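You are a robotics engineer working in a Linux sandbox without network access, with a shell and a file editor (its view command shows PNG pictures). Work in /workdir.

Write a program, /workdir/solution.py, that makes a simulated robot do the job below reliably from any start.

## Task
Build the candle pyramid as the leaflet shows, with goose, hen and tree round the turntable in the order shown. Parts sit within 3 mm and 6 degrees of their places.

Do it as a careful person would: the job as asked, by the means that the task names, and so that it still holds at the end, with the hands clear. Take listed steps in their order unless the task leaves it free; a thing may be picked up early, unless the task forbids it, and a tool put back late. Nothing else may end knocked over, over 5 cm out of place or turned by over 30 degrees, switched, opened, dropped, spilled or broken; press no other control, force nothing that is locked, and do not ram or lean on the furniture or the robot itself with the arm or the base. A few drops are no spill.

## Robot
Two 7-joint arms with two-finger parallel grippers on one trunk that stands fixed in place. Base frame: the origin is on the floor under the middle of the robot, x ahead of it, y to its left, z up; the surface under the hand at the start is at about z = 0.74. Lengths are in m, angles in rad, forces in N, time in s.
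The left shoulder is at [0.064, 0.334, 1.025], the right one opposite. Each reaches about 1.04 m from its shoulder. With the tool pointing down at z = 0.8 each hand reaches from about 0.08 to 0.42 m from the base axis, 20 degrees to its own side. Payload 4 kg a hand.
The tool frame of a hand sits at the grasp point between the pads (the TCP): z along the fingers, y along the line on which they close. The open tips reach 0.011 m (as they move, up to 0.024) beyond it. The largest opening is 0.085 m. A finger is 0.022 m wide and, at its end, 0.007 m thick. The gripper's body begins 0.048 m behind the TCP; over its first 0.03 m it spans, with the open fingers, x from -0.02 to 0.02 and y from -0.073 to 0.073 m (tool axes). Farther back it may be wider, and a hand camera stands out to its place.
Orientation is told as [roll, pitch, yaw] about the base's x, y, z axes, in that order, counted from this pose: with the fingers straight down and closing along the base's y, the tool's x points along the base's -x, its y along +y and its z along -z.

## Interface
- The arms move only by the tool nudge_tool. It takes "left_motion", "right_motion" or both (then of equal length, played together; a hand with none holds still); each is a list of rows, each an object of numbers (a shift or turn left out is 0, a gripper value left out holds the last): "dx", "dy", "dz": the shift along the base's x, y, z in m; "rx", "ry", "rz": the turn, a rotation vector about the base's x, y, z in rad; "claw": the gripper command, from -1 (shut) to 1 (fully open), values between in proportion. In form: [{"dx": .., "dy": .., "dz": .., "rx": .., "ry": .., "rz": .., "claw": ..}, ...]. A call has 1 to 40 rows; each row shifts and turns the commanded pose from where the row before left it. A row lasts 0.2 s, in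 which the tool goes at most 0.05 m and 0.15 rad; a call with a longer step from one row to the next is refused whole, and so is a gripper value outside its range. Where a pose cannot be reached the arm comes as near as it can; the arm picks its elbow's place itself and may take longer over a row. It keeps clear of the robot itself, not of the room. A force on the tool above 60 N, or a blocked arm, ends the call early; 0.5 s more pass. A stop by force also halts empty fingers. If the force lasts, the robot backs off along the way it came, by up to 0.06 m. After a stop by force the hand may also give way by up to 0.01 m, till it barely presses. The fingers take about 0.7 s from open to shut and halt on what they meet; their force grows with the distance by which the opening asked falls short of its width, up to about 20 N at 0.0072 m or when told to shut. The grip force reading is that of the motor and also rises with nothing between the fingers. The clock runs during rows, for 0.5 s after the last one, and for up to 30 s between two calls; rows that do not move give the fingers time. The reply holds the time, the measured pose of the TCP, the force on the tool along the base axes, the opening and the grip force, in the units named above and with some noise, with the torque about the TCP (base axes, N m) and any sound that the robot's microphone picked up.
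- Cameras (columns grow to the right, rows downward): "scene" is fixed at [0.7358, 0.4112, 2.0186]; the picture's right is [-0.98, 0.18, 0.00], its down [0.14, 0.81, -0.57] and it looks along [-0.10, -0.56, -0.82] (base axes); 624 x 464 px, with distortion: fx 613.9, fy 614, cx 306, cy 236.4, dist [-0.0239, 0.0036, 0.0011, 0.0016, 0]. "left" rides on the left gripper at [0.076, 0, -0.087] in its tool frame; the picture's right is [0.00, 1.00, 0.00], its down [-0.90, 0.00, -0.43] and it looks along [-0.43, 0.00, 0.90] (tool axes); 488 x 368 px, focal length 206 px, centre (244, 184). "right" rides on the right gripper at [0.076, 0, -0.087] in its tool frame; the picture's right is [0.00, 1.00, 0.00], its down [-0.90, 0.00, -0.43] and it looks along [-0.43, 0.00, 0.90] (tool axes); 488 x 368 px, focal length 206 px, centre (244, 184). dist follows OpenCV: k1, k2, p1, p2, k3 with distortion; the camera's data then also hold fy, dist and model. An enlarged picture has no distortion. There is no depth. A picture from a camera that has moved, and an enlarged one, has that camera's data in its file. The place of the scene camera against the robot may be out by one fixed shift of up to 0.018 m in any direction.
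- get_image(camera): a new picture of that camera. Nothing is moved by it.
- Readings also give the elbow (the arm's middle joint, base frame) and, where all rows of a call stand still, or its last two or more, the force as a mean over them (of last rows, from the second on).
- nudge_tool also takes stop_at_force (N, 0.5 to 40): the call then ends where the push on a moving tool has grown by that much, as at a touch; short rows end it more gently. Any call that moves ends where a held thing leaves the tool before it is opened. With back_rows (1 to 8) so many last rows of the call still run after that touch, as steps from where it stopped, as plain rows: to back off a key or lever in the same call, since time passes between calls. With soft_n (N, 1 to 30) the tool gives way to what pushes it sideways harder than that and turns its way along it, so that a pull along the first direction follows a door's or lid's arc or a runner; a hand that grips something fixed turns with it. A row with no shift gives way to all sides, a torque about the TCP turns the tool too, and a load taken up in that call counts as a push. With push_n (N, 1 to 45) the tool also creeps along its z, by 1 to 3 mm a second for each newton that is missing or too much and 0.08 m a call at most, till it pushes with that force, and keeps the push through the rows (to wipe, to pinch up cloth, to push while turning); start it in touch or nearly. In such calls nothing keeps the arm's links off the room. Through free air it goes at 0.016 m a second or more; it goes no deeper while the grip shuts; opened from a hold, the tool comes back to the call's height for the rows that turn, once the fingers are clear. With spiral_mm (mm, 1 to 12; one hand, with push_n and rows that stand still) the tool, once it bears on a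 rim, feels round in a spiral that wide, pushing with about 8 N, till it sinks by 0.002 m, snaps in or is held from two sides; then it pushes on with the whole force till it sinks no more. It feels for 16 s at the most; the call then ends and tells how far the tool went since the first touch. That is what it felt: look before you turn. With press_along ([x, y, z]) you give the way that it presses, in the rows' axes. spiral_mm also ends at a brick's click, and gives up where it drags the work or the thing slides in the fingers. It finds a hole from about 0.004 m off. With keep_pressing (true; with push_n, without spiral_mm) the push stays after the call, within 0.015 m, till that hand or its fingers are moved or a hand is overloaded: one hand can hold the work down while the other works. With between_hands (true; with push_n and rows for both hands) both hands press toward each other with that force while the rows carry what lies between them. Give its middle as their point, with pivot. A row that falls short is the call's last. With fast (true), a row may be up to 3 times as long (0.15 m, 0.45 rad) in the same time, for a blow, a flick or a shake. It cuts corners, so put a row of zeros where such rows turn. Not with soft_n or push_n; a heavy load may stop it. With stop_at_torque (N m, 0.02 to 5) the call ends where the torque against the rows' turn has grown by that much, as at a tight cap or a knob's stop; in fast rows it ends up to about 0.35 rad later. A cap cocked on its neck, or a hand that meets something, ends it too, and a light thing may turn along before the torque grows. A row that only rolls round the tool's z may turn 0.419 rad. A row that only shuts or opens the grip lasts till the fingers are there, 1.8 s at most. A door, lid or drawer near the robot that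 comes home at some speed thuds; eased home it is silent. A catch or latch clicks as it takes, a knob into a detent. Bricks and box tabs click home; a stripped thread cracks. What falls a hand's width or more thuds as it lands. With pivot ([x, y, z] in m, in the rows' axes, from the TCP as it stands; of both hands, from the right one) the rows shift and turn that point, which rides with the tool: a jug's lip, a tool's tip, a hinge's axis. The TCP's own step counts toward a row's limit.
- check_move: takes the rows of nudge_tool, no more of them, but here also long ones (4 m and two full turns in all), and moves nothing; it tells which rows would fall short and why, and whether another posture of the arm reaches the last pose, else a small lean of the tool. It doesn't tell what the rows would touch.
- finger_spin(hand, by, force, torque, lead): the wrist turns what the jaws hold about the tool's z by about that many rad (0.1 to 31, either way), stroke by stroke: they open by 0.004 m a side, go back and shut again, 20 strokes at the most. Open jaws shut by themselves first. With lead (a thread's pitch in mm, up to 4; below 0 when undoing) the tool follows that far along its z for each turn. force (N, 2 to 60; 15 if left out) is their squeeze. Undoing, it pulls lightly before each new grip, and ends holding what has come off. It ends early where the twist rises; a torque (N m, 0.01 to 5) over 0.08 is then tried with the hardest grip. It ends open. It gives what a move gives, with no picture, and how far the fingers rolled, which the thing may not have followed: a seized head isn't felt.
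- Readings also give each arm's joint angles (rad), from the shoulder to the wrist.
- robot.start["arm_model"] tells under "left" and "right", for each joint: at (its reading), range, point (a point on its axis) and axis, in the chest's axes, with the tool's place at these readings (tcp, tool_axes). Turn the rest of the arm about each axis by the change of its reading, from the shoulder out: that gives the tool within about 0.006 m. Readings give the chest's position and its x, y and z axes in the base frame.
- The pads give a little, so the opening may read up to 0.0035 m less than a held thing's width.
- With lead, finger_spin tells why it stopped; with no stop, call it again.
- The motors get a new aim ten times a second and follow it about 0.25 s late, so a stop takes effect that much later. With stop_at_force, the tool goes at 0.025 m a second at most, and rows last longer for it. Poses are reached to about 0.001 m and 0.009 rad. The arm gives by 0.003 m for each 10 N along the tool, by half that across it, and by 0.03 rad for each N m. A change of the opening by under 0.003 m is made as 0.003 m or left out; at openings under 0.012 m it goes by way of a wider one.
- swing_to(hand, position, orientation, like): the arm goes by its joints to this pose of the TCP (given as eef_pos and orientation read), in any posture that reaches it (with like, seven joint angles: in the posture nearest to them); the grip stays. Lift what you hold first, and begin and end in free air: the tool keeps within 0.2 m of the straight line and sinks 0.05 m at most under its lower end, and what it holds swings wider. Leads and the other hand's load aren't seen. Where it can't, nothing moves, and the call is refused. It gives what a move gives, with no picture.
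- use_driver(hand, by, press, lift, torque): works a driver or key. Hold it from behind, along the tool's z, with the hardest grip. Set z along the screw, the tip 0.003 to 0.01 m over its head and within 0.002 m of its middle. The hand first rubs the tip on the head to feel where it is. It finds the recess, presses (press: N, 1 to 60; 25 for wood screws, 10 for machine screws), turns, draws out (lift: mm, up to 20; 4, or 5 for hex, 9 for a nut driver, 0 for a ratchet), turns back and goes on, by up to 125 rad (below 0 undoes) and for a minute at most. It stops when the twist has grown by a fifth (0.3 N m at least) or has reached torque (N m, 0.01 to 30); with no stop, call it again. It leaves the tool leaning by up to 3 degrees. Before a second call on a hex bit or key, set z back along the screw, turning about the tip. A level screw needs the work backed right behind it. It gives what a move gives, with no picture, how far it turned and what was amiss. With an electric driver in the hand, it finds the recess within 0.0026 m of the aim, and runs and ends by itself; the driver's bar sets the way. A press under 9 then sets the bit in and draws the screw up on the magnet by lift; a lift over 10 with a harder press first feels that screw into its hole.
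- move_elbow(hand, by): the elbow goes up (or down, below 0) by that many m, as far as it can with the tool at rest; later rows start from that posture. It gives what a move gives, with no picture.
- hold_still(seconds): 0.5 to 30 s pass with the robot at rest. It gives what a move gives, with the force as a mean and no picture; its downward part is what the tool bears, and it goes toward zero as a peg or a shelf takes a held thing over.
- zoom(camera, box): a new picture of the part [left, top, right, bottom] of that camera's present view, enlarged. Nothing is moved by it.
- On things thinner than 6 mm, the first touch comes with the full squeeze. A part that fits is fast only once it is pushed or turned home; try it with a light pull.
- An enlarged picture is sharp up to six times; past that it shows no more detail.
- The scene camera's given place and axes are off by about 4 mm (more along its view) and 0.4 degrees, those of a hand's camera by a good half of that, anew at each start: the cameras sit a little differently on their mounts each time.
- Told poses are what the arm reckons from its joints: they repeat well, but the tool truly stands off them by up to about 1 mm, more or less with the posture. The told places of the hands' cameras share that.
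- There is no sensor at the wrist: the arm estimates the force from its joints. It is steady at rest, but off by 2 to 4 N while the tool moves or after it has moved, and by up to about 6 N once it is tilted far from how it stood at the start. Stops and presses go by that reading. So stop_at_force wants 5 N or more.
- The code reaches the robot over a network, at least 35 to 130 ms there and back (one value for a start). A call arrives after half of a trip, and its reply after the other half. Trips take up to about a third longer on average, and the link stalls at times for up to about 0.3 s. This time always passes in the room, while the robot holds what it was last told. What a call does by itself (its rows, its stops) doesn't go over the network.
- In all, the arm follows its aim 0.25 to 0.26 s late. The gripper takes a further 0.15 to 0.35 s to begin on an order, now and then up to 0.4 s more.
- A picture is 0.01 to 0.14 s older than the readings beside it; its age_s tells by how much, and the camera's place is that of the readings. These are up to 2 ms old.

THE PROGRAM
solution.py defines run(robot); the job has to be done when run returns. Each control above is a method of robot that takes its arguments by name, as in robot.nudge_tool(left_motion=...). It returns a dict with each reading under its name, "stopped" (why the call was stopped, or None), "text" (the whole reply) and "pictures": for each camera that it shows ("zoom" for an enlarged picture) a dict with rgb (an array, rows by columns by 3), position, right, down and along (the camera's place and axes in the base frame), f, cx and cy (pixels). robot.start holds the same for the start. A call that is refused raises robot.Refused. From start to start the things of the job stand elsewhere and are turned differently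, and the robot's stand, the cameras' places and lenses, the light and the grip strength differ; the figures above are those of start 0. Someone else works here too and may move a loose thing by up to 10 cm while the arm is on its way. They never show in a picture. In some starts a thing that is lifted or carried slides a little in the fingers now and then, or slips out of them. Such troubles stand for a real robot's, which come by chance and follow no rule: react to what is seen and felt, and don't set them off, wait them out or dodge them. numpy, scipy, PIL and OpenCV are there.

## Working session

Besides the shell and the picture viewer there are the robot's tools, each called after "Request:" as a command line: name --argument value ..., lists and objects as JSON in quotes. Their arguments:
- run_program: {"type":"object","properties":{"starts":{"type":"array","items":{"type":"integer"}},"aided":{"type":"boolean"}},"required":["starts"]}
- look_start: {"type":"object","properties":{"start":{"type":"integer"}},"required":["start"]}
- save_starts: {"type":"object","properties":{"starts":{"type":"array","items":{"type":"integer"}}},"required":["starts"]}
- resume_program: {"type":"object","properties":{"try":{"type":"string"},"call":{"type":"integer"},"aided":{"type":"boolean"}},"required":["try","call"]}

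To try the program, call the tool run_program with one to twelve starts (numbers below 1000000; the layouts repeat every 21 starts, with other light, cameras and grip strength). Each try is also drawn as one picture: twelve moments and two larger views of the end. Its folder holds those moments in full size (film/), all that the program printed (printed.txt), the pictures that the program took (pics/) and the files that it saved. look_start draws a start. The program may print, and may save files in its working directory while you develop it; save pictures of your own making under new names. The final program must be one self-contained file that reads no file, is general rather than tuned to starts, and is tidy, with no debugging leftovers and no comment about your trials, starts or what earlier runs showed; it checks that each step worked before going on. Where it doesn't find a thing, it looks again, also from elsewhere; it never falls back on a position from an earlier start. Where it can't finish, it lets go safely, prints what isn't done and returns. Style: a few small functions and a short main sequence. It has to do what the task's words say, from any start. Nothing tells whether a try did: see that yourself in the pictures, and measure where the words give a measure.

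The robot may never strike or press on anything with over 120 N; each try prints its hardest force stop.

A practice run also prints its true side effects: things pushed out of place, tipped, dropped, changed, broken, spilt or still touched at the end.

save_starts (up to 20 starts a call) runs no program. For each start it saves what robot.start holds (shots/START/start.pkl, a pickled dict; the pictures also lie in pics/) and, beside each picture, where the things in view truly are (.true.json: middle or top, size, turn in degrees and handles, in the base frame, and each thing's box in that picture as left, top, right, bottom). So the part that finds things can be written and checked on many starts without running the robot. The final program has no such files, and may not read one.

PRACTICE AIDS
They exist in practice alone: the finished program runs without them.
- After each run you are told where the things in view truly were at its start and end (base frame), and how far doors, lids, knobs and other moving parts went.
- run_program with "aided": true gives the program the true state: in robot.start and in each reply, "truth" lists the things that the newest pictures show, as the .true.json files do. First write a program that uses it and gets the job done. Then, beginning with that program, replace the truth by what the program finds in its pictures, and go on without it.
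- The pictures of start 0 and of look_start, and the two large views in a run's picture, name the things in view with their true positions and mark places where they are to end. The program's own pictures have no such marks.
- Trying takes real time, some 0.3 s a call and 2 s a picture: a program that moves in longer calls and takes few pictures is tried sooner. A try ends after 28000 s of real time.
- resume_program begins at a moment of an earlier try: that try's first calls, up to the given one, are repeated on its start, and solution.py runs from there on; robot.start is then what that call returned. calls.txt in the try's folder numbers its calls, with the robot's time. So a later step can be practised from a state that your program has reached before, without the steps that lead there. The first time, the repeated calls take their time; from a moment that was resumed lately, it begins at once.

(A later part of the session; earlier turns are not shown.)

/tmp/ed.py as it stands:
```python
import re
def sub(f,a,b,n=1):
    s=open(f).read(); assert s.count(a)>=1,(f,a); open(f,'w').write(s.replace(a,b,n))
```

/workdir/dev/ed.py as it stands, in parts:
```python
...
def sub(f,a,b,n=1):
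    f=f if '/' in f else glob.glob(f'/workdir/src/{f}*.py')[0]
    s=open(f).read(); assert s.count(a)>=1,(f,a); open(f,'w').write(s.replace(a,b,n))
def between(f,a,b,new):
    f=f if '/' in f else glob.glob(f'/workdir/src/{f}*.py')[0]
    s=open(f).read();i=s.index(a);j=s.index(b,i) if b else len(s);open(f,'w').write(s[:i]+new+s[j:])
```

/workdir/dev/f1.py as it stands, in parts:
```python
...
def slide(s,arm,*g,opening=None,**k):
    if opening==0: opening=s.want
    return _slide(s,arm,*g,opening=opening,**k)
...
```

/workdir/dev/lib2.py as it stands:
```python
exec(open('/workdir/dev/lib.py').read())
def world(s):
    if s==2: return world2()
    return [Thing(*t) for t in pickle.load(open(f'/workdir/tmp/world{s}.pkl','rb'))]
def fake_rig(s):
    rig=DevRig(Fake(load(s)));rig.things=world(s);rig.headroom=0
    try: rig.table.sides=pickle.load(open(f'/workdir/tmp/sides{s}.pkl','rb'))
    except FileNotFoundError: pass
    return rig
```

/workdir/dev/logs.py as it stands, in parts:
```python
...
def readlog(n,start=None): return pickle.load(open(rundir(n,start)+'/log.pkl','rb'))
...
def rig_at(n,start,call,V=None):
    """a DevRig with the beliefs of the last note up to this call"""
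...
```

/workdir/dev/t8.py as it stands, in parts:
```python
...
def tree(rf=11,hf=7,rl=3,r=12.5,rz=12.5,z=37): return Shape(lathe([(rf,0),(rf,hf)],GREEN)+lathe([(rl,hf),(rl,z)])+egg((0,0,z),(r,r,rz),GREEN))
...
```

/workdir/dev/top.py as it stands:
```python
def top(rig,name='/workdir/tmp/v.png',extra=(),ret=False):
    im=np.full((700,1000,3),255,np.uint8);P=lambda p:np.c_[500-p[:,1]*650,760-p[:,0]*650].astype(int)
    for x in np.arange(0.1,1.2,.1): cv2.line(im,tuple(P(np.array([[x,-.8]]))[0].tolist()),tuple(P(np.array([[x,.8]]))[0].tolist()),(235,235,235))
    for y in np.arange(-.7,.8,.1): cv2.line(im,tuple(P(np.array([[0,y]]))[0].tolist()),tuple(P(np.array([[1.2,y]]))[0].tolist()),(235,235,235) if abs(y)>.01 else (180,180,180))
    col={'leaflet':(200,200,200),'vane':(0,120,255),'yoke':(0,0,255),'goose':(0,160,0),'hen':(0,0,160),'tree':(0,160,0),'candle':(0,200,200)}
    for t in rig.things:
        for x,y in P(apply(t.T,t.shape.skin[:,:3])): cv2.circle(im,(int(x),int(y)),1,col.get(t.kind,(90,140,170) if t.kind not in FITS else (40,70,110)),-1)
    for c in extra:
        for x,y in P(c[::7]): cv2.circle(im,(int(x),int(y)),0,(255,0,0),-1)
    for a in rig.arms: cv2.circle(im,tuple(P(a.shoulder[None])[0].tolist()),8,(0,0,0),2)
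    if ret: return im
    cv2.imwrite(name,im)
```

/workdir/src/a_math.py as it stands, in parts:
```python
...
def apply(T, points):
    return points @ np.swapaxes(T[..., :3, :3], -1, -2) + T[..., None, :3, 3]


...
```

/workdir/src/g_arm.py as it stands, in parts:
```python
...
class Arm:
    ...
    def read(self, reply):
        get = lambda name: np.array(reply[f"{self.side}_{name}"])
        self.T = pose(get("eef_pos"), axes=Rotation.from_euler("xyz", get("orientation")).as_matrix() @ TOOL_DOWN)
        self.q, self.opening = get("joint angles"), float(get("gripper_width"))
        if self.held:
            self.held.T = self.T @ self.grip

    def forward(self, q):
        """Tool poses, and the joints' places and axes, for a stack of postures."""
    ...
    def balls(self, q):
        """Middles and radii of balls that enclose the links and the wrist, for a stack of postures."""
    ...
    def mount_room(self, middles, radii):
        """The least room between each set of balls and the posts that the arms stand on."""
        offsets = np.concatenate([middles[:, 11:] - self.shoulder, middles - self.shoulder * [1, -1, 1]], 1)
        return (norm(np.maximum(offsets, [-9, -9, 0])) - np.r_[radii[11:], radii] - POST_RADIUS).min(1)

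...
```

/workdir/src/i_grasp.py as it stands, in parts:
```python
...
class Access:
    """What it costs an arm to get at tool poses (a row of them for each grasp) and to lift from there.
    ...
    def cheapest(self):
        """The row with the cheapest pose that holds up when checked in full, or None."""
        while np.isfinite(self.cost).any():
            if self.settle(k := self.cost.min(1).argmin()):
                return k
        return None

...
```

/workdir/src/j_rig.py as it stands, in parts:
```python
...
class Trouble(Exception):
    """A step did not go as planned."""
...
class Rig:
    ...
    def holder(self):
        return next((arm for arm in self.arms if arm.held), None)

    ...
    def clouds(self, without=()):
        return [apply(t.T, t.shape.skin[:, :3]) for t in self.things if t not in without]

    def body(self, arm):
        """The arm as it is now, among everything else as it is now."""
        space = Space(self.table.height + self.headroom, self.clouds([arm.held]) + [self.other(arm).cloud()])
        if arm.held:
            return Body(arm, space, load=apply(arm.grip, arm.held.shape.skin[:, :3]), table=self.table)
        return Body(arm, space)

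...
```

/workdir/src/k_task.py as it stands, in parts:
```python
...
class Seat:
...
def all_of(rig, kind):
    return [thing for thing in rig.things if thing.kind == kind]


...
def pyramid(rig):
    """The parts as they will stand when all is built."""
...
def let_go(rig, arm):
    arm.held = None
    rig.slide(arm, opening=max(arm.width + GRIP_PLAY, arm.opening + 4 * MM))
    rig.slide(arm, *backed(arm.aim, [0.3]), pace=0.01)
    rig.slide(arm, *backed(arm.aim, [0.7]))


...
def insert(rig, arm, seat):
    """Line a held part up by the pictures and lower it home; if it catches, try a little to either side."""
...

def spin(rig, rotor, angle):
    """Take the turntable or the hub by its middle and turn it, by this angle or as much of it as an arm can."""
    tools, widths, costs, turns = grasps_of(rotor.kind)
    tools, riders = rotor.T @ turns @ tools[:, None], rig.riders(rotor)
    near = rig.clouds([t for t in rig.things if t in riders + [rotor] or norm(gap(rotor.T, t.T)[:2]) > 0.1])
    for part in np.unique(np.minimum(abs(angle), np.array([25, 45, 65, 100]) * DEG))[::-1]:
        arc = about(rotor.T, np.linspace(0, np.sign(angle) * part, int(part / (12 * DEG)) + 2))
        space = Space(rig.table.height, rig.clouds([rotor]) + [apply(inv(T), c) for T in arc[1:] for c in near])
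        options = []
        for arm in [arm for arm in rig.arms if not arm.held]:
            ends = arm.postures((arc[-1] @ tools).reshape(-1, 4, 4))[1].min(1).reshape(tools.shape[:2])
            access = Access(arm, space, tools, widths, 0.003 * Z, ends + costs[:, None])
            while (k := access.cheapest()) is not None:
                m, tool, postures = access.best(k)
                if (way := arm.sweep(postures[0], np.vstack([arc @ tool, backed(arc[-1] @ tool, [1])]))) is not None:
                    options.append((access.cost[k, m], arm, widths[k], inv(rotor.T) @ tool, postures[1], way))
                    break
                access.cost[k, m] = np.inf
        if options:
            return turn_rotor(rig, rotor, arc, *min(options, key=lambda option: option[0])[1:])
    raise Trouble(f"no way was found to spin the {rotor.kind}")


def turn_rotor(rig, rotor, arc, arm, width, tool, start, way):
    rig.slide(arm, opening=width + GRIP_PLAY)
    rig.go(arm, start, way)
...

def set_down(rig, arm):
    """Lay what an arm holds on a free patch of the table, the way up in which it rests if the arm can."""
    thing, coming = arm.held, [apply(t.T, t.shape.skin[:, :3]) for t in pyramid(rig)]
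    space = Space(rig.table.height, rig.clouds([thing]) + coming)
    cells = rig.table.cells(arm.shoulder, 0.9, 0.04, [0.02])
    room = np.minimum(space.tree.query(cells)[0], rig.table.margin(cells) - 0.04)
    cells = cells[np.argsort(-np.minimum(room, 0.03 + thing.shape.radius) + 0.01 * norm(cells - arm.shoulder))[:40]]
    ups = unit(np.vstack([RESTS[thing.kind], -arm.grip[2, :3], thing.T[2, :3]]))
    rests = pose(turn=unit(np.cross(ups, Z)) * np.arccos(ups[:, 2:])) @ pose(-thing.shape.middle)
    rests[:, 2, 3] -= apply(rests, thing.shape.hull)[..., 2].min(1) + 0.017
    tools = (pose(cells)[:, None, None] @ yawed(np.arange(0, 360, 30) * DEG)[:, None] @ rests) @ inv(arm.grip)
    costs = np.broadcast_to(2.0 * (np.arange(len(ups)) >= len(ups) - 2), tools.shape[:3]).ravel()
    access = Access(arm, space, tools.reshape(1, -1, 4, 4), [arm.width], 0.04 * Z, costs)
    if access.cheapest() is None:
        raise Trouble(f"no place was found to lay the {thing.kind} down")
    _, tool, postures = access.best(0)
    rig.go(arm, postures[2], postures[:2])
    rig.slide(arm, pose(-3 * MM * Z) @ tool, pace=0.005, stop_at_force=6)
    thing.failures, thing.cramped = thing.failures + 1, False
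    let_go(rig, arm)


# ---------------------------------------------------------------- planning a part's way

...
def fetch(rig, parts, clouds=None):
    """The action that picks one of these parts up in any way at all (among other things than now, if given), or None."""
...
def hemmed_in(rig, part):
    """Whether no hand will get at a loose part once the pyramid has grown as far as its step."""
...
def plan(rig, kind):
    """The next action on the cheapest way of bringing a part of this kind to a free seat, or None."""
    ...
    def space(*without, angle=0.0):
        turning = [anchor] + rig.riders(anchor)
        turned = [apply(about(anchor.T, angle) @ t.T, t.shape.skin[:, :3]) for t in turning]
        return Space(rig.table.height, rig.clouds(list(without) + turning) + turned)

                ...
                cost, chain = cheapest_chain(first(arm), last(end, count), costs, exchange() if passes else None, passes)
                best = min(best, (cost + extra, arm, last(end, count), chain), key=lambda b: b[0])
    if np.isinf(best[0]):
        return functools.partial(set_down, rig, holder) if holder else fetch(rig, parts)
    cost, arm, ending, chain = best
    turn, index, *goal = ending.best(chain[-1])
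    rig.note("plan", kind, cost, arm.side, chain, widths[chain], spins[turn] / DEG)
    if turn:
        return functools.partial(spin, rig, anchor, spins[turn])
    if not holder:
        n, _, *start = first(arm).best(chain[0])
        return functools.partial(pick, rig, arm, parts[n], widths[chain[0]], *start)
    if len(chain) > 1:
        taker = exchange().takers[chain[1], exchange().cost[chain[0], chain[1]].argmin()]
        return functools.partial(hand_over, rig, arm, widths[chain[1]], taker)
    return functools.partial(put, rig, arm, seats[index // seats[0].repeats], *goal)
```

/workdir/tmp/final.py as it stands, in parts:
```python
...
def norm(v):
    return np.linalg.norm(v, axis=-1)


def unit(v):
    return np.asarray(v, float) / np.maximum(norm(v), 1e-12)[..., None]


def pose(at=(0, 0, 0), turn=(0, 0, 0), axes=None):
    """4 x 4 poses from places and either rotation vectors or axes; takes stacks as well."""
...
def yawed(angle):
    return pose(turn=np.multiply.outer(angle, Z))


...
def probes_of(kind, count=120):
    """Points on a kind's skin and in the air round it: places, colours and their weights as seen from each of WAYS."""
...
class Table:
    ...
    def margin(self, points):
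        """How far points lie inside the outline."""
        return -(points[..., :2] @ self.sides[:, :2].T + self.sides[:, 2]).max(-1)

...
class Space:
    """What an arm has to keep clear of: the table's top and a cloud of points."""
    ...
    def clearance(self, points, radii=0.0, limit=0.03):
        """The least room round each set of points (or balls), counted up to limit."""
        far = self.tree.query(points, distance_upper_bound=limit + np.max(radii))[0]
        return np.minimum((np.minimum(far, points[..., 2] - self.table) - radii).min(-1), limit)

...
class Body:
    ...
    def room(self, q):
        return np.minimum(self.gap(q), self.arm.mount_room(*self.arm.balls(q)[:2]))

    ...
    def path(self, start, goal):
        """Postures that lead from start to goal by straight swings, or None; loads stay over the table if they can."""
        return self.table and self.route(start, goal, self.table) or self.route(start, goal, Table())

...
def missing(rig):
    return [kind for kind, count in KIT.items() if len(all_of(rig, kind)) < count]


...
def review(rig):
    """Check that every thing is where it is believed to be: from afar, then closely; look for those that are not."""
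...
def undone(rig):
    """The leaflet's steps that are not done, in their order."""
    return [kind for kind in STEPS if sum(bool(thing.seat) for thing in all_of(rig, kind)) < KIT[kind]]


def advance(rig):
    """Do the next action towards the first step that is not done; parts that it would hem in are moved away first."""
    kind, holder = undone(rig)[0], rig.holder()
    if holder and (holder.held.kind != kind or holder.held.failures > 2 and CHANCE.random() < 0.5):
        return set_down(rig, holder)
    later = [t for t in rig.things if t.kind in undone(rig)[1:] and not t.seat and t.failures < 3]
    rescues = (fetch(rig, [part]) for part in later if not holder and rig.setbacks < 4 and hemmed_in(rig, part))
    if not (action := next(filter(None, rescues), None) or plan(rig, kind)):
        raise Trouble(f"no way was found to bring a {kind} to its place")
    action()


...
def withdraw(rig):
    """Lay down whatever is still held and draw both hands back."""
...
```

```bash
cd /workdir; export OPENBLAS_NUM_THREADS=1; cat > tmp/t2.py <<'E'
src=open('/workdir/dev/f1.py').read().split('for s in eval')[0];exec(src);exec(open('/workdir/dev/top.py').read())
rig=fake_rig(11);print(rig.table.sides.round(2));print([(t.kind,t.T[:2,3].round(2).tolist()) for t in rig.things])
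t=all_of(rig,'yoke')[0];a=fetch(rig,[t]);a();arm=rig.holder();G=[]
print(arm.side,arm.q.round(2),arm.T.round(2),rig.body(arm).room(arm.q[None]))
def go(arm,goal,*a,**k): G.append(goal);raise Trouble('x')
rig.go=go
try: set_down(rig,arm)
except Trouble as e: pass
q=G[0];T=arm.forward(q[None])[0][0];print(q.round(2),T.round(2),(T@arm.grip).round(2));b=rig.body(arm)
print(b.room(q[None]),b.space.clearance(*arm.balls(q[None])[:2]),b.space.clearance(apply(T,b.points)[None]),arm.mount_room(*arm.balls(q[None])[:2]),apply(T,b.points)[:,2].min())
print(b.path(arm.q,q))
E
timeout 300 python3 tmp/t2.py; cat tmp/d1.txt tmp/d2.txt | cut -c1-200 | tail -n 20; cat src/a_math.py | head -40
```

```text
[[-0.72 -0.69 -0.44]
 [ 0.69 -0.72 -1.25]
 [-0.69  0.72  0.54]
 [ 0.72  0.69 -0.76]]
[('base', [0.65, -0.44]), ('leaflet', [0.64, -0.69]), ('stand', [0.74, -0.21]), ('rack', [0.42, -0.66]), ('column', [0.8, -0.18]), ('column', [0.77, -0.22]), ('column', [0.74, -0.27]), ('candle', [0.74, -0.15]), ('candle', [0.72, -0.19]), ('candle', [0.69, -0.24]), ('vane', [0.32, -0.75]), ('vane', [0.4, -0.68]), ('yoke', [1.0, -0.47]), ('turntable', [0.97, -0.0]), ('hub', [0.33, -0.55]), ('tree', [0.32, -0.67]), ('hen', [0.57, -0.29]), ('goose', [0.5, -0.35]), ('block', [0.88, -0.05]), ('tripod', [0.9, -0.31]), ('vane', [0.34, -0.43]), ('vane', [0.28, -0.81]), ('vane', [0.21, -0.78]), ('vane', [0.43, -0.56])]
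right [-0.06  1.22  0.47  0.92 -1.18  0.44 -2.22] [[-0.71  0.08  0.7   0.92]
 [ 0.05  1.   -0.06 -0.5 ]
 [-0.71 -0.   -0.71  0.8 ]
 [ 0.    0.    0.    1.  ]] [0.0244]
[-1.09  1.02  0.06  1.3  -1.33  0.46 -1.42] [[-0.61  0.5   0.61  0.51]
 [ 0.35  0.87 -0.35 -0.97]
 [-0.71 -0.   -0.71  0.81]
 [ 0.    0.    0.    1.  ]] [[-0.87  0.5   0.    0.59]
 [-0.5  -0.87  0.   -0.97]
 [-0.    0.    1.    0.78]
 [ 0.    0.    0.    1.  ]]
[-0.] [0.03] [0.004] [0.3575] 0.7830000000000001
None
11 cpu 167 sim 743 hemmed ['yoke'] 10s **no way was found for the right arm** yoke:picka(101.2) yoke:set_-(0.0) cand:putr(0.1,0s+8) vane:handr(4.9,0s+10) vane:spinr(6.7,51d) vane:handr(4.5,0s+8) vane:
0 cpu 95 sim 731 hemmed [] 3s vane:handr(4.6) vane:spinr(6.6,33d) vane:handr(4.6) vane:spinr(6.7,72d) vane:handr(4.4,0s+8)
1 cpu 231 sim 712 hemmed [] 4s hen:spinr(2.7,72d) colu:putr(0.0,0s+22) colu:pickr(0.1,0s+14) colu:putr(0.1,0s+9) colu:pickr(0.2,0s+17) colu:putr(0.1,0s+31) vane:putl(0.3,0s+9) vane:putl(0.4,0s+18) van
14 cpu 73 sim 579 hemmed ['vane'] 12s **cannot fetch** goos:picka(100.4) goos:set_-(0.0) vane:handl(4.6) vane:spinl(6.7,45d) vane:handl(4.6) **vane FAIL no plan 1s**
16 cpu 61 sim 634 hemmed [] 4s vane:handl(5.0) vane:spinl(7.2,52d) vane:handl(4.9) vane:picka(103.3,w10) **vane FAIL no way was found to spin the hub 1s**
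9 cpu 88 sim 686 hemmed [] 4s vane:handr(4.5) vane:spinr(6.9,66d) vane:handr(4.6) vane:putl(0.4,0s+11)
10 cpu 154 sim 738 hemmed [] 4s colu:putr(0.1,0s+30) hub:putl(0.1,0s+12) vane:handr(4.1) vane:handl(4.1) vane:handl(4.6,0s+27) vane:putr(0.3,0s+11) vane:picka(103.6,w10) vane:spinr(5.9,-86d) vane:hand
12 cpu 162 sim 672 hemmed [] 3s vane:handr(4.5) vane:handr(4.6) vane:handr(4.4) vane:handr(5.3,0s+16) vane:putl(0.4,0s+69)
13 cpu 107 sim 670 hemmed [] 4s vane:spinr(1.6,-73d) vane:handl(4.1) vane:handr(4.9) vane:putl(0.2,0s+31)
import functools
import itertools
import types

import cv2
import numpy as np
from scipy.sparse.csgraph import dijkstra
from scipy.spatial import ConvexHull, cKDTree
from scipy.spatial.transform import Rotation

MM, DEG = 1e-3, np.pi / 180
X, Y, Z = np.eye(3)
CHANCE = np.random.default_rng(0)

TABLE = 0.74                                        # rough height of the table's top
PIXEL_ORIGIN = 0.5                                  # told centres count from the first pixel's corner
EDGE_FLOOR = 0.012                                  # weakest step of log colour that counts as an edge
SURE = 0.6                                          # share of a thing's edges that must be seen to believe in it
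DOUBT = 0.36                                        # share under which a thing is not where it was thought to be
VIEW_SLIP = np.repeat([1 * MM, 0.1 * DEG], 3)       # how far a camera's pose may be out from view to view
HEADROOM = 0.24                                     # height kept over the table while things on it are unknown
TRAVEL_ROOM = 0.02                                  # room kept round the arm and its load on the way
GRIP_ROOM = 2.2 * MM                                # room kept round the fingers as they take or leave a part
GRIP_PLAY = 10 * MM                                 # how much wider than a part the fingers come at it
STAND_OFF = 0.055                                   # how far back from a part the hand stops to look
HOVER = 0.022                                       # how far over its seat's mouth a part is first held
SHUT = 1.2 * MM                                     # fingers that close further than this hold nothing
PASS_COST = 2.5                                     # what passing a part from hand to hand counts for in a plan
SPIN_COST = 0.8                                     # what spinning the turntable or the hub first counts for
PATIENCE = 40                                       # actions without progress before giving up; setbacks count thrice
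ARMS_ROOM = 0.05                                    # room that an idle arm leaves for the working one
HANDS_ROOM = 6 * MM                                 # room kept between the two hands


# ---------------------------------------------------------------- rigid motions

def norm(v):
    return np.linalg.norm(v, axis=-1)
```

```bash
cd /workdir; export OPENBLAS_NUM_THREADS=1; cat > tmp/t3.py <<'E'
src=open('/workdir/dev/f1.py').read().split('for s in eval')[0];exec(src);exec(open('/workdir/dev/top.py').read())
rig=fake_rig(14);print([(t.kind,t.T[:3,3].round(3).tolist()) for t in rig.things])
v=[t for t in all_of(rig,'vane') if norm(t.T[:2,3]-[.65,.58])<.08][0];print(v.T.round(2))
for name,wo in (('all',[]),('no leaflet',all_of(rig,'leaflet')),('no rack',all_of(rig,'rack')+all_of(rig,'vane')),('no other vanes',all_of(rig,'vane')),('no base',all_of(rig,'base'))):
    a=fetch(rig,[v],rig.clouds([v]+wo));print(name,a and (a.args[1].side,a.args[3],a.args[4][:3,2].round(2)))
for t in rig.things:
    if t is not v: print(t.kind,round(cKDTree(apply(t.T,t.shape.skin[:,:3])).query(apply(v.T,v.shape.skin[:,:3]))[0].min()*1000),end='; ')
E
timeout 300 python3 tmp/t3.py; ls shots/14 shots/14/pics; grep -n "leaflet" src/c_shapes.py
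```

```text
[('base', [0.4, 0.62, 0.74]), ('leaflet', [0.668, 0.681, 0.74]), ('stand', [0.184, 0.755, 0.74]), ('rack', [0.593, 0.382, 0.74]), ('column', [0.17, 0.815, 0.755]), ('column', [0.243, 0.733, 0.753]), ('candle', [0.125, 0.775, 0.753]), ('candle', [0.161, 0.734, 0.755]), ('candle', [0.197, 0.694, 0.754]), ('vane', [0.533, 0.44, 0.773]), ('vane', [0.493, 0.477, 0.774]), ('yoke', [0.346, 0.908, 0.743]), ('turntable', [0.096, 0.955, 0.743]), ('hub', [0.659, 0.198, 0.74]), ('tree', [0.576, 0.266, 0.74]), ('hen', [0.521, 0.346, 0.739]), ('goose', [0.279, 0.487, 0.74]), ('block', [0.082, 0.909, 0.739]), ('tripod', [0.323, 0.874, 0.739]), ('vane', [0.806, 0.418, 0.744]), ('vane', [0.479, 0.401, 0.753]), ('vane', [0.645, 0.583, 0.752]), ('column', [0.206, 0.775, 0.757])]
[[ 0.82  0.25  0.52  0.65]
 [-0.57  0.36  0.74  0.58]
 [ 0.   -0.9   0.44  0.75]
 [ 0.    0.    0.    1.  ]]
all ('left', np.float64(0.0105), array([ 0.03,  0.49, -0.87]))
no leaflet ('left', np.float64(0.0105), array([ 0.03,  0.49, -0.87]))
no rack ('left', np.float64(0.0105), array([ 0.03,  0.49, -0.87]))
no other vanes ('left', np.float64(0.0105), array([ 0.03,  0.49, -0.87]))
no base ('left', np.float64(0.0105), array([ 0.03,  0.49, -0.87]))
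base 119; leaflet 35; stand 390; rack 103; column 514; column 413; candle 540; candle 492; candle 445; vane 66; vane 70; yoke 364; turntable 610; hub 291; tree 273; hen 237; goose 350; block 590; tripod 349; vane 113; vane 217; column 464; shots/14:
pics
start.pkl

shots/14/pics:
000_left.json
000_left.png
000_left.true.json
000_right.json
000_right.png
000_right.true.json
000_scene.json
000_scene.png
000_scene.true.json
115:    "leaflet": Shape([Solid([(x, y, z) for x, z in ((0, 0), (-3, 5), (150, 264), (155, 262), (195, 0))
```

```bash
cd /workdir; export OPENBLAS_NUM_THREADS=1; cat > tmp/t3.py <<'E'
src=open('/workdir/dev/f1.py').read().split('for s in eval')[0];exec(src);exec(open('/workdir/dev/top.py').read())
rig=fake_rig(14)
for v in all_of(rig,'vane'):
  print(v.T[:3,3].round(3),v.T[2,:3].round(2),hemmed_in(rig,v))
  if v.cramped:
    for name,wo in (('all',[]),('no leaflet',all_of(rig,'leaflet')),('no rack',all_of(rig,'rack')+all_of(rig,'vane')),('no other vanes',all_of(rig,'vane')),('no base',all_of(rig,'base')),('no hen',all_of(rig,'hen'))):
        a=fetch(rig,[v],rig.clouds([v]+wo));print(name,a and (a.args[1].side,a.args[3],a.args[4][:3,2].round(2)))
    for t in rig.things:
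        if t is not v: print(t.kind,round(cKDTree(apply(t.T,t.shape.skin[:,:3])).query(apply(v.T,v.shape.skin[:,:3]))[0].min()*1000),end='; ')
    c=v.T[:3,3]
im=np.full((700,700,3),255,np.uint8)
for t in rig.things:
    p=apply(t.T,t.shape.skin[:,:3]);p=p[np.argsort(p[:,2])]
    for x,y,z in p: cv2.circle(im,(int(350-(y-c[1])*2000),int(350-(x-c[0])*2000)),2,(int(min(255,(z-.74)*4000)),120,255-int(min(255,(z-.74)*4000))),-1)
cv2.imwrite('/workdir/tmp/v.png',im)
E
timeout 300 python3 tmp/t3.py
```

```text
[0.533 0.44  0.773] [ 0.01 -0.09  1.  ] False
[0.493 0.477 0.774] [-0.   -0.07  1.  ] False
[0.806 0.418 0.744] [ 0.01 -0.89  0.45] True
all None
no leaflet None
no rack None
no other vanes None
no base None
no hen None
base 317; leaflet 98; stand 596; rack 16; column 723; column 618; candle 743; candle 693; candle 643; vane 191; vane 242; yoke 583; turntable 823; hub 131; tree 179; hen 224; goose 490; block 801; tripod 564; vane 276; vane 113; column 671; [0.479 0.401 0.753] [-0.02 -0.87  0.49] False
[0.645 0.583 0.752] [ 0.   -0.9   0.44] False
```

View /workdir/tmp/v.png

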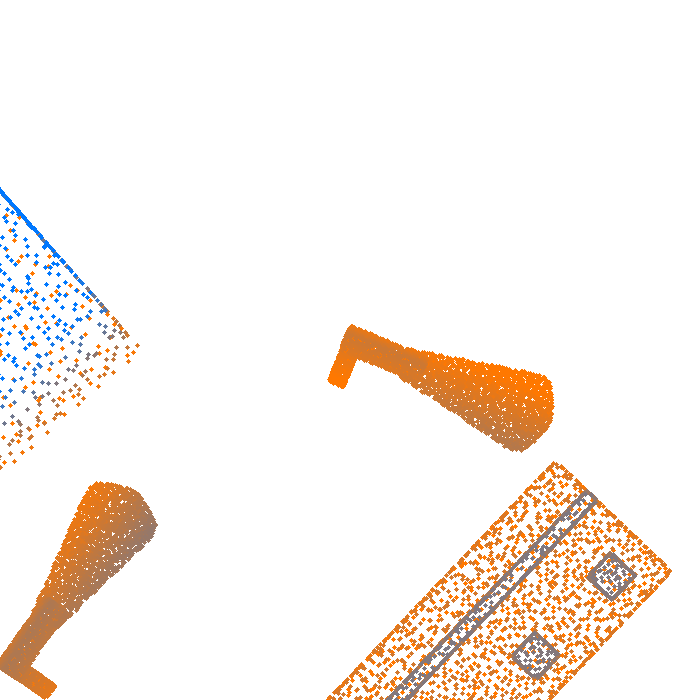

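```bash
cd /workdir; export OPENBLAS_NUM_THREADS=1; cat dev/ed.py; cat > tmp/e1.py <<'E'
import sys;sys.path.insert(0,'dev')
from ed import *
between('k_task','def set_down(rig, arm):','# ---------------------------------------------------------------- planning a part', '''def resting_places(rig, arm, space):
    """Poses in which a held part could lie on the table (its usual ways up first), and what each counts against it."""
    thing, base, leaflet = arm.held, *rig.things[:2]
    cells = rig.table.cells(arm.shoulder, 0.9, 0.03, [0])
    room = np.minimum(cKDTree(space.tree.data[::5, :2]).query(cells[:, :2])[0], rig.table.margin(cells) - 0.04)
    costs = (30 * np.maximum(0.04 + thing.shape.radius - room, 0) + 3 * (apply(inv(leaflet.T), cells)[:, 0] > 0)
             + norm(cells - base.T[:3, 3]) + min(3, rig.setbacks) * CHANCE.random(len(cells)))
    best, ups = np.argsort(costs)[:60], unit(np.vstack([RESTS[thing.kind], -arm.grip[2, :3], thing.T[2, :3]]))
    rests = pose(turn=unit(np.cross(ups, Z)) * np.arccos(ups[:, 2:])) @ pose(-thing.shape.middle)
    rests[:, 2, 3] += 3 * MM - apply(rests, thing.shape.hull)[..., 2].min(1)
    poses = pose(cells[best])[:, None, None] @ yawed(np.arange(0, 360, 30) * DEG)[:, None] @ rests
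    costs = costs[best, None, None] + 2 * (np.arange(len(ups)) >= len(ups) - 2)
    load = apply(poses, probes_of(thing.kind)[0][0][:60])
    room = np.minimum(space.tree.query(load, distance_upper_bound=0.03)[0], rig.table.margin(load) - 0.02).min(-1)
    return poses[room > 0.012], (costs + 60 * np.maximum(0.03 - room, 0))[room > 0.012]


def set_down(rig, arm):
    """Lay what an arm holds on a free patch of the table that the growing pyramid will not hem in."""
    thing, coming = arm.held, [apply(t.T, t.shape.skin[:, :3]) for t in pyramid(rig)]
    space = Space(rig.table.height, rig.clouds([thing]) + coming)
    poses, costs = resting_places(rig, arm, space)
    access = Access(arm, space, (poses @ inv(arm.grip))[None], [arm.width], 0.04 * Z, costs)
    if access.cheapest() is None:
        raise Trouble(f"no place was found to lay the {thing.kind} down")
    _, tool, postures = access.best(0)
    rig.go(arm, postures[2], postures[:2])
    rig.slide(arm, pose(-3 * MM * Z) @ tool, pace=0.005, stop_at_force=6)
    thing.failures, thing.cramped = thing.failures + 1, False
    let_go(rig, arm)


''')
sub('k_task','''def spin(rig, rotor, angle):
    """Take the turntable or the hub by its middle and turn it, by this angle or as much of it as an arm can."""''','''def spinning(rig, rotor, angle):
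    """The action that turns the turntable or the hub by this angle, or by as much of it as an arm can; or None."""''')
sub('k_task','''            return turn_rotor(rig, rotor, arc, *min(options, key=lambda option: option[0])[1:])
    raise Trouble(f"no way was found to spin the {rotor.kind}")


def turn_rotor(rig, rotor, arc, arm, width, tool, start, way):
''','''            return functools.partial(spin, rig, rotor, arc, *min(options, key=lambda option: option[0])[1:])
    return None


def spin(rig, rotor, arc, arm, width, tool, start, way):
    """Take the turntable or the hub by its middle and turn it along an arc."""
''')
sub('k_task','''        return functools.partial(spin, rig, anchor, spins[turn])''','''        return spinning(rig, anchor, spins[turn]) or holder and functools.partial(set_down, rig, holder)''')
sub('m_main','''    if not (action := next(filter(None, rescues), None) or plan(rig, kind)):
        raise''','''    if not (action := next(filter(None, rescues), None) or plan(rig, kind)):
        for part in all_of(rig, kind):
            part.failures += 1
        raise''')
E
python3 tmp/e1.py; grep -n "class Thing" -A16 src/*.py | head -30
cat > tmp/t2.py <<'E'
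src=open('/workdir/dev/f1.py').read().split('for s in eval')[0];exec(src)
for s,kinds in ((11,['yoke','hub','goose']),(16,['yoke','vane','turntable']),(3,['yoke','hen','column']),(7,['yoke','candle','vane'])):
  for k in kinds:
    rig=fake_rig(s);t=all_of(rig,k)[-1];a=fetch(rig,[t]);a();arm=rig.holder();p=t.T[:2,3].round(2);t0=time.time()
    try: set_down(rig,arm);print(s,k,arm.side,p,'->',t.T[:3,3].round(3),t.T[2,:3].round(2),'base',rig.things[0].T[:2,3].round(2),'leaf',apply(inv(rig.things[1].T),t.T[None,:3,3]).round(2),rig.table.margin(t.T[:3,3]).round(2),f'{time.time()-t0:.1f}s')
    except Trouble as e: print(s,k,e)
E
timeout 500 python3 tmp/t2.py
```

```text
import glob
def sub(f,a,b,n=1):
    f=f if '/' in f else glob.glob(f'/workdir/src/{f}*.py')[0]
    s=open(f).read(); assert s.count(a)>=1,(f,a); open(f,'w').write(s.replace(a,b,n))
def between(f,a,b,new):
    f=f if '/' in f else glob.glob(f'/workdir/src/{f}*.py')[0]
    s=open(f).read();i=s.index(a);j=s.index(b,i) if b else len(s);open(f,'w').write(s[:i]+new+s[j:])
src/e_fit.py:5:class Thing:
src/e_fit.py-6-    """A thing in the room and what is believed of its pose."""
src/e_fit.py-7-
src/e_fit.py-8-    def __init__(self, kind, T, seat=None):
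src/e_fit.py-9-        self.kind, self.shape, self.T = kind, SHAPES[kind], np.array(T)
src/e_fit.py-10-        self.match, self.mismatch, self.score = 0.0, 0.0, 0.0
src/e_fit.py-11-        self.seat, self.failures, self.cramped = seat, 0, None
src/e_fit.py-12-
src/e_fit.py-13-
src/e_fit.py-14-def twist_rows(points, pull, origin):
src/e_fit.py-15-    return np.c_[pull, np.cross(points - origin, pull)]
src/e_fit.py-16-
src/e_fit.py-17-
src/e_fit.py-18-def fit(things, views, spreads, others=(), reach=4 * MM, calibrate=False):
src/e_fit.py-19-    """Move the things till their edges lie on the pictures' edges, and return the poses' standard errors.
src/e_fit.py-20-
src/e_fit.py-21-    A spread tells how far a pose may be out (three shifts, three turns, base axes). Where several
11 yoke right [ 1.   -0.47] -> [ 0.434 -0.891  0.74 ] [ 0. -0.  1.] base [ 0.65 -0.44] leaf [[-0.05 -0.29  0.  ]] 0.13 6.2s
11 hub right [ 0.33 -0.55] -> [ 0.45 -0.9   0.74] [-0.  0.  1.] base [ 0.65 -0.44] leaf [[-0.03 -0.28  0.  ]] 0.13 2.9s
11 goose right [ 0.5  -0.35] -> [ 0.48  -0.51   0.739] [-0.  0.  1.] base [ 0.65 -0.44] leaf [[-0.24  0.04 -0.  ]] 0.16 2.4s
16 yoke left [0.34 0.91] -> [0.254 1.071 0.74 ] [-0. -0.  1.] base [0.47 0.72] leaf [[-0.12  0.53 -0.  ]] 0.18 1.3s
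16 vane left [0.7  0.66] -> [0.398 1.095 0.758] [-0.19 -0.6   0.78] base [0.47 0.72] leaf [[0.   0.45 0.02]] 0.19 2.5s
16 turntable left [0.07 0.83] -> [0.39 1.08 0.74] [-0. -0.  1.] base [0.47 0.72] leaf [[-0.01  0.44 -0.  ]] 0.21 1.6s
3 yoke left [0.87 0.39] -> [0.882 0.51  0.74 ] [ 0. -0.  1.] base [0.7  0.11] leaf [[-0.11  0.51  0.  ]] 0.2 0.9s
3 hen left [ 0.57 -0.14] -> [0.72  0.57  0.739] [-0. -0.  1.] base [0.7  0.11] leaf [[-0.27  0.57  0.  ]] 0.14 2.7s
3 column left [0.7 0.4] -> [0.9  0.24 0.74] [-0.  0.  1.] base [0.7  0.11] leaf [[-0.09  0.24  0.  ]] 0.3 2.1s
7 yoke left [0.32 0.93] -> [0.104 0.999 0.74 ] [ 0. -0.  1.] base [0.42 0.64] leaf [[-0.16  0.62 -0.  ]] 0.14 0.9s
7 candle left [0.19 0.67] -> [0.15 0.93 0.74] [ 0. -0.  1.] base [0.42 0.64] leaf [[-0.17  0.54 -0.  ]] 0.22 5.7s
7 vane left [0.67 0.19] -> [0.83  0.42  0.746] [ 0.14 -0.99  0.06] base [0.42 0.64] leaf [[-0.07 -0.3   0.01]] 0.18 3.4s
```

```bash
cd /workdir; export OPENBLAS_NUM_THREADS=1; cat dev/logs.py; cat dev/runner.py; cat src/d_view.py | sed -n 1,60p
```

```text
exec(open('/workdir/dev/lib.py').read())
def rundir(n,start=None):
    g=sorted(glob.glob('/workdir/runs/*' if n is None else f'/workdir/runs/{int(n):03d}_start{"*" if start is None else start}'));return g[-1]
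def readlog(n,start=None): return pickle.load(open(rundir(n,start)+'/log.pkl','rb'))
def logviews(n,start=None):
    st,log=readlog(n,start);arms=[Arm(st,s) for s in('left','right')];cams={a.side:a.camera for a in arms};cams['scene']=Camera('scene',.012,.5*DEG);V=[]
    for i,(name,k,r,tag,dt) in enumerate(log):
        if 'left_eef_pos' in r:
            for a in arms: a.read(r)
        if name=='zoom' and 'pictures' in r:
            v=View(r['pictures']['zoom'],cams[k['camera']],body_of(arms),np.ptp(k['box'])<min(r['pictures']['zoom']['rgb'].shape[1],488)-1 or any(k['box'][:2]));v.tag=tag;v.call=i+1;v.truth=r.get('truth');v.tools={a.side:(a.T,a.q,a.opening) for a in arms};V.append(v)
    return V,arms,st
def draw(view,things,scale=1,others=(),label=None):
    im=cv2.resize(view.rgb,None,fx=scale,fy=scale,interpolation=cv2.INTER_CUBIC if scale>1 else cv2.INTER_AREA)
    for t in things:
        e=contour(t,view,list(things)+list(others),500)
        if not len(e): continue
        px,n,_=edge_normals(view,apply(t.T,e[:,:3]),e[:,3:]@t.T[:3,:3].T)
        off,st=find_edges(view,px,n,4)
        ok=((abs(off)<1)&(st>0)).any(1)
        for p,o in zip(px,ok): cv2.circle(im,tuple(np.round(((p+.5)*scale-.5)*16).astype(int)),11,(0,255,255) if o else (0,0,255),-1,cv2.LINE_AA,4)
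    if label is not None: cv2.putText(im,str(label),(3,14),0,.5,(0,255,0),1)
    return im
def mk(shape,T):
    SHAPES['x']=shape;return Thing('x',T)
def rig_at(n,start,call,V=None):
    """a DevRig with the beliefs of the last note up to this call"""
    st,log=readlog(n,start);N=pickle.load(open(rundir(n,start)+'/notes.pkl','rb'))
    note=[m for m in N if int(m['line'].split()[0])<=call][-1];rig=DevRig(Fake(st));rig.out=sys.stdout
    restore(rig,note)
    r=[r for _,_,r,_,_ in log[:call] if 'left_eef_pos' in r][-1]
    for a in rig.arms: a.read(r);rig.robot.arms[a.side].read(r)
    for v in V or (): v.camera={c.name:c for c in [a.camera for a in rig.arms]+[rig.scene]}[v.camera.name]
    return rig
import os
os.environ['OPENBLAS_NUM_THREADS']='1'
exec(open('/workdir/dev/lib.py').read())
import traceback
class Enough(Exception): pass
class CappedRig(DevRig):
    def note(s,*a):
        DevRig.note(s,*a)
        s.troubles=getattr(s,'troubles',0)+(a[0]=='trouble')
        if s.troubles>=MAX_TROUBLES or time.time()-s.w0>60*MAX_MINUTES: s.troubles=-99;s.w0=time.time();raise Enough
MAX_TROUBLES,MAX_MINUTES=6,65
def run(robot):
    rig=CappedRig(Rec(robot));rig.w0=time.time()
    try:
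        survey(rig);rig.note('surveyed',missing(rig))
        build(rig);rig.note('end',undone(rig))
        print('undone',undone(rig))
    except Enough: print('cut short; undone',undone(rig))
    except Exception: traceback.print_exc(file=sys.stdout)
    finally: rig.dump()


# ---------------------------------------------------------------- pictures

class Camera:
    """A camera with the correction to its told pose, as far as that is known."""

    def __init__(self, name, shift, turn):
        self.name, self.fix = name, np.eye(4)
        self.spread = np.repeat([shift, turn], 3)


class View:
    """One picture, with its camera's pose and the robot's own parts that stand in it."""

    def __init__(self, picture, camera, body=None, enlarged=False):
        self.rgb, self.camera, self.body, self.enlarged = picture["rgb"], camera, body, enlarged
        axes = np.array([picture[k] for k in ("right", "down", "along")]).T
        self.told = pose(picture["position"], axes=Rotation.from_matrix(axes).as_matrix())
        self.f, self.centre = picture["f"], np.array([picture["cx"], picture["cy"]]) - PIXEL_ORIGIN
        self.size = np.array(self.rgb.shape[1::-1])
        self.slip, self.votes = np.eye(4), None

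    @property
    def T(self):
        return self.slip @ self.told @ self.camera.fix

    def project(self, points):
        T = self.T
        local = (points - T[:3, 3]) @ T[:3, :3]
        depth = np.maximum(local[..., 2], 1e-3)
        return local[..., :2] / depth[..., None] * self.f + self.centre, depth

    def shows(self, pixels, border=2):
        return ((pixels > border) & (pixels < self.size - 1 - border)).all(-1)

    def smooth(self, sigma):
        """Log colour, blurred by about sigma pixels."""
        return blurred(self, max(0, round(2 * np.log2(sigma / 0.8))))


@functools.lru_cache(60)
def blurred(view, level):
    return np.log(cv2.GaussianBlur(view.rgb.astype(np.float32), (0, 0), 0.8 * 2 ** (level / 2)) + 90)


def sample(image, pixels):
    flat = np.asarray(pixels, np.float32).reshape(-1, 2)
    padded = np.zeros(((len(flat) + 511) // 512 * 512, 2), np.float32)
    padded[:len(flat)] = flat
    values = cv2.remap(image, padded.reshape(-1, 512, 2), None, cv2.INTER_LINEAR, borderMode=cv2.BORDER_REPLICATE)
    return values.reshape((-1,) + image.shape[2:])[:len(flat)].reshape(pixels.shape[:-1] + image.shape[2:])


def in_sight(eye, points, things, body):
    """Which points can be seen from the eye, past these things and the robot's hands and links."""
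    hands, middles, radii = body
    reach, rays = norm(points - eye), unit(points - eye)
    shapes = [(t.shape, t.T) for t in things] + hands
    bounds = np.array([np.r_[T[:3, :3] @ shape.middle + T[:3, 3], shape.radius] for shape, T in shapes])
```

```bash
cd /workdir; export OPENBLAS_NUM_THREADS=1; pkill -f dev/f1.py; cat tmp/d1.txt tmp/d2.txt | cut -c1-330 | grep -E "\*\*|^[2-8] |^1[5-8] "; cat > dev/s1.py <<'E'
"""smoke test of review with the logged pictures near a call: python3 dev/s1.py run start call"""
exec(open('/workdir/dev/logs.py').read())
import traceback
run,start,call=map(int,sys.argv[1:4])
st,log=readlog(run,start)
pics=[(i,k['camera'],r['pictures']['zoom']) for i,(n,k,r,_,_) in enumerate(log) if n=='zoom' and 'pictures' in r]
rig=rig_at(run,start,call)
def zoom(camera,box):
    c=sorted([p for p in pics if p[1]==camera],key=lambda p:abs(p[0]-call))[:3]
    return {'pictures':{'zoom':c[CHANCE.integers(3)][2]},'stopped':None}
rig.robot.zoom=zoom
for a in rig.arms: a.aim=a.T
t0=time.time()
try:
    print('undone',undone(rig),'held',rig.holder() and rig.holder().held.kind)
    rig.setbacks=2
    review(rig);print('after',undone(rig),missing(rig),time.time()-t0)
    withdraw(rig);print('withdrawn',time.time()-t0)
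except Exception: traceback.print_exc()
E
ls runs | tail -8; timeout 500 python3 dev/s1.py 16 44 330 2>&1 | cut -c1-170 | tail -40
```

```text
11 cpu 167 sim 743 hemmed ['yoke'] 10s **no way was found for the right arm** yoke:picka(101.2) yoke:set_-(0.0) cand:putr(0.1,0s+8) vane:handr(4.9,0s+10) vane:spinr(6.7,51d) vane:handr(4.5,0s+8) vane:spinr(8.1,74d) vane:pickr(7.0,w2) vane:handr(4.5)
2 cpu 225 sim 674 hemmed [] 6s tree:putl(0.2,0s+26) cand:putr(0.2,0s+11) vane:handr(4.5) vane:handr(4.4) vane:handr(4.8) vane:putl(0.4,0s+88)
3 cpu 159 sim 752 hemmed [] 4s tree:spinr(1.4,93d) cand:pickr(0.2,1s+7) vane:putl(0.2,0s+9) vane:handr(4.5) vane:putl(0.2,0s+8) vane:handr(4.7) vane:putl(0.2,0s+8) vane:picka(102.3,w10) vane:handr(4.5) vane:putl(0.4,0s+20)
4 cpu 128 sim 717 hemmed [] 5s hen:picka(100.5) hen:set_-(0.0) hen:spinr(4.3,-48d) hen:pickr(3.0) tree:putl(0.1,0s+11) vane:putl(0.3,0s+9) vane:pickl(5.5,w2,5s+4) vane:handl(4.5) vane:handr(4.5) vane:handr(4.4) vane:spinr(6.7,25d) vane:handr(4.7)
5 cpu 93 sim 707 hemmed [] 4s vane:handr(4.6) vane:putl(0.2,0s+12) vane:handl(4.2) vane:spinr(6.6,67d) vane:handr(4.4) vane:spinr(6.5,49d) vane:handr(4.6)
6 cpu 102 sim 636 hemmed [] 3s colu:putl(0.0,0s+27) hub:putl(0.1,0s+12) vane:putl(0.4,0s+16) vane:handr(4.5) vane:handr(4.3)
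7 cpu 104 sim 685 hemmed [] 2s cand:putl(0.1,0s+11) hub:putl(0.1,0s+33) vane:handl(4.5) vane:handl(4.6) vane:spinl(7.1,-90d) vane:handl(4.7)
14 cpu 73 sim 579 hemmed ['vane'] 12s **cannot fetch** goos:picka(100.4) goos:set_-(0.0) vane:handl(4.6) vane:spinl(6.7,45d) vane:handl(4.6) **vane FAIL no plan 1s**
16 cpu 61 sim 634 hemmed [] 4s vane:handl(5.0) vane:spinl(7.2,52d) vane:handl(4.9) vane:picka(103.3,w10) **vane FAIL no way was found to spin the hub 1s**
15 cpu 145 sim 724 hemmed [] 7s hen:putl(0.6,0s+21) vane:handr(4.2) vane:handr(4.5) vane:spinr(7.2,-89d) vane:picka(103.4,w10) vane:handr(4.7,0s+9) vane:putl(0.3,0s+22) vane:picka(103.7,w10) vane:handr(5.7)
17 cpu 113 sim 602 hemmed [] 5s vane:spinr(1.6,-67d) vane:handl(4.5) vane:handr(4.5)
18 cpu 121 sim 686 hemmed [] 5s tree:pickl(1.3,5s+6) vane:putl(0.2,0s+20) vane:handr(4.0) vane:handr(4.4) vane:handl(4.6) vane:spinr(8.2,86d) vane:pickr(7.1,w2) vane:handr(4.6)
014_start3
014_start4
015_start22
015_start26
015_start44
016_start11
016_start16
016_start44
undone ['candle', 'hub', 'vane'] held None
0 t=0 c=2 riders turntable(0.00) [2.301 2.301 1.478 1.562]
0 t=0 c=3 doubted vane(0.00) (np.float64(0.45901639344262296), np.float64(0.4426229508196721)) vane(0.17) [-0.8 -0.1 0.1 | 0.4 -0.8 0.0]
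0 t=0 c=4 refused
0 t=0 c=4 locate vane(0.82) v7 0 [1.4 1.1 -1.4 | 0.0 -1.7 0.1]
0 t=0 c=4 review v7,8,9,10,11 []
after ['candle', 'hub', 'vane'] [] 3.8200154304504395
withdrawn 3.92818284034729
```

```bash
cd /workdir; export OPENBLAS_NUM_THREADS=1; sed -i 's/^    rig.setbacks=2$/    rig.setbacks=2\n    for k in sys.argv[4:]: t=all_of(rig,k)[-1];rig.place(t,pose((.04,.03,0))@t.T)/' dev/s1.py; (timeout 500 python3 dev/s1.py 16 44 560 vane base 2>&1 | cut -c1-150 | tail -22) > tmp/s1a.txt & (timeout 500 python3 dev/s1.py 15 22 130 stand hub 2>&1 | cut -c1-150 | tail -22) > tmp/s1b.txt; wait; cat tmp/s1a.txt; echo; cat tmp/s1b.txt
```

```text
0 t=0 c=136 found hub(0.20) 0.1882
0 t=0 c=142 found column(0.21) 0.1464
0 t=0 c=148 found vane(0.00) 0.3894
0 t=0 c=151 seat column(0.18) [0 0] [1.5 -11.9 6.0 | -13.3 6.9 -0.0]
0 t=0 c=153 seat hub(0.22) [0] [-2.7 -0.6 6.4 | -26.5 6.5 0.0]
0 t=0 c=155 slot column(0.00) 0 [0.0 0.0 0.0 | 0.0 0.0 0.0]
0 t=0 c=155 slot column(0.00) 0 [0.0 0.0 0.0 | 0.0 0.0 0.0]
0 t=0 c=155 slot column(0.00) 0 [0.0 0.0 0.0 | 0.0 0.0 0.0]
0 t=0 c=155 slot column(0.00) 0 [0.0 0.0 0.0 | 0.0 0.0 0.0]
0 t=0 c=155 slot column(0.00) 0 [0.0 0.0 0.0 | 0.0 0.0 0.0]
0 t=0 c=155 slot column(0.00) 0 [0.0 0.0 0.0 | 0.0 0.0 0.0]
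0 t=0 c=157 slot vane(0.15) -0.191 [-4.7 8.9 6.0 | 22.3 8.4 6.5]
0 t=0 c=157 slot vane(0.32) 0.2501 [-3.9 7.4 -11.4 | -2.4 9.8 11.9]
0 t=0 c=157 slot vane(0.34) 0.1763 [4.0 4.1 17.7 | -2.1 13.1 11.1]
0 t=0 c=158 slot vane(0.24) 0.1628 [14.1 -23.0 20.0 | 2.2 2.0 22.7]
0 t=0 c=158 slot vane(0.29) 0.2304 [-1.7 7.4 10.0 | 4.7 3.7 -10.4]
0 t=0 c=163 found hub(0.00) 0.3768
0 t=0 c=168 found column(0.29) 0.002579
0 t=0 c=176 found vane(0.00) 0.3821
after ['column', 'yoke', 'hub', 'vane'] ['hub', 'column', 'vane'] 181.50229787826538
0 t=0 c=180 refused
withdrawn 183.29392981529236

0 t=0 c=56 slot column(0.33) 0.1932 [-12.8 32.8 7.3 | 36.5 14.6 1.2]
0 t=0 c=56 slot column(0.30) 0.2568 [32.0 31.7 6.8 | 27.3 -21.6 -3.5]
0 t=0 c=56 slot column(0.62) 0.592 [1.7 -3.5 -10.2 | 2.7 0.1 3.9]
0 t=0 c=56 slot column(0.59) 0.5611 [-12.1 -2.9 -5.4 | -1.7 4.6 -25.5]
0 t=0 c=62 found column(0.51) 0.1537
0 t=0 c=64 refused
0 t=0 c=68 slot column(0.38) 0.1426 [-31.5 -28.4 9.7 | -33.5 17.7 16.8]
0 t=0 c=68 slot column(0.35) 0.1422 [-1.4 -0.7 -0.9 | -11.0 -0.3 5.0]
0 t=0 c=68 slot column(0.31) 0.1389 [-14.7 14.3 12.1 | 19.9 18.6 -3.1]
0 t=0 c=68 slot column(0.32) 0.269 [34.5 15.2 22.0 | 21.7 -29.4 4.5]
0 t=0 c=68 slot column(0.52) 0.5203 [0.2 -20.8 -7.2 | -0.9 1.0 10.5]
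0 t=0 c=68 slot column(0.60) 0.5121 [0.3 -4.5 -4.7 | -0.0 -6.8 5.0]
0 t=0 c=74 found column(0.44) 0.1496
0 t=0 c=76 slot column(0.25) 0.066 [-33.7 18.7 15.0 | 22.8 28.1 12.5]
0 t=0 c=76 slot column(0.26) 0.05325 [-14.5 -13.1 0.6 | -17.0 4.3 -1.5]
0 t=0 c=76 slot column(0.35) 0.2107 [-13.8 31.9 -6.1 | 20.5 18.1 1.9]
0 t=0 c=76 slot column(0.32) 0.2566 [36.8 12.3 16.2 | 23.0 -26.3 -2.8]
0 t=0 c=76 slot column(0.51) 0.4772 [3.8 8.7 -3.3 | 10.1 0.1 -16.8]
0 t=0 c=76 slot column(0.57) 0.5119 [-7.6 -2.1 -5.5 | 0.3 2.6 -4.0]
0 t=0 c=81 found column(0.50) 0.1952
after ['turntable', 'goose', 'hen', 'tree', 'column', 'yoke', 'candle', 'hub', 'vane'] ['column'] 86.03858852386475
withdrawn 86.11050057411194
```

```bash
cd /workdir; cp dev/runner.py solution.py
```

```text
(no output)
```

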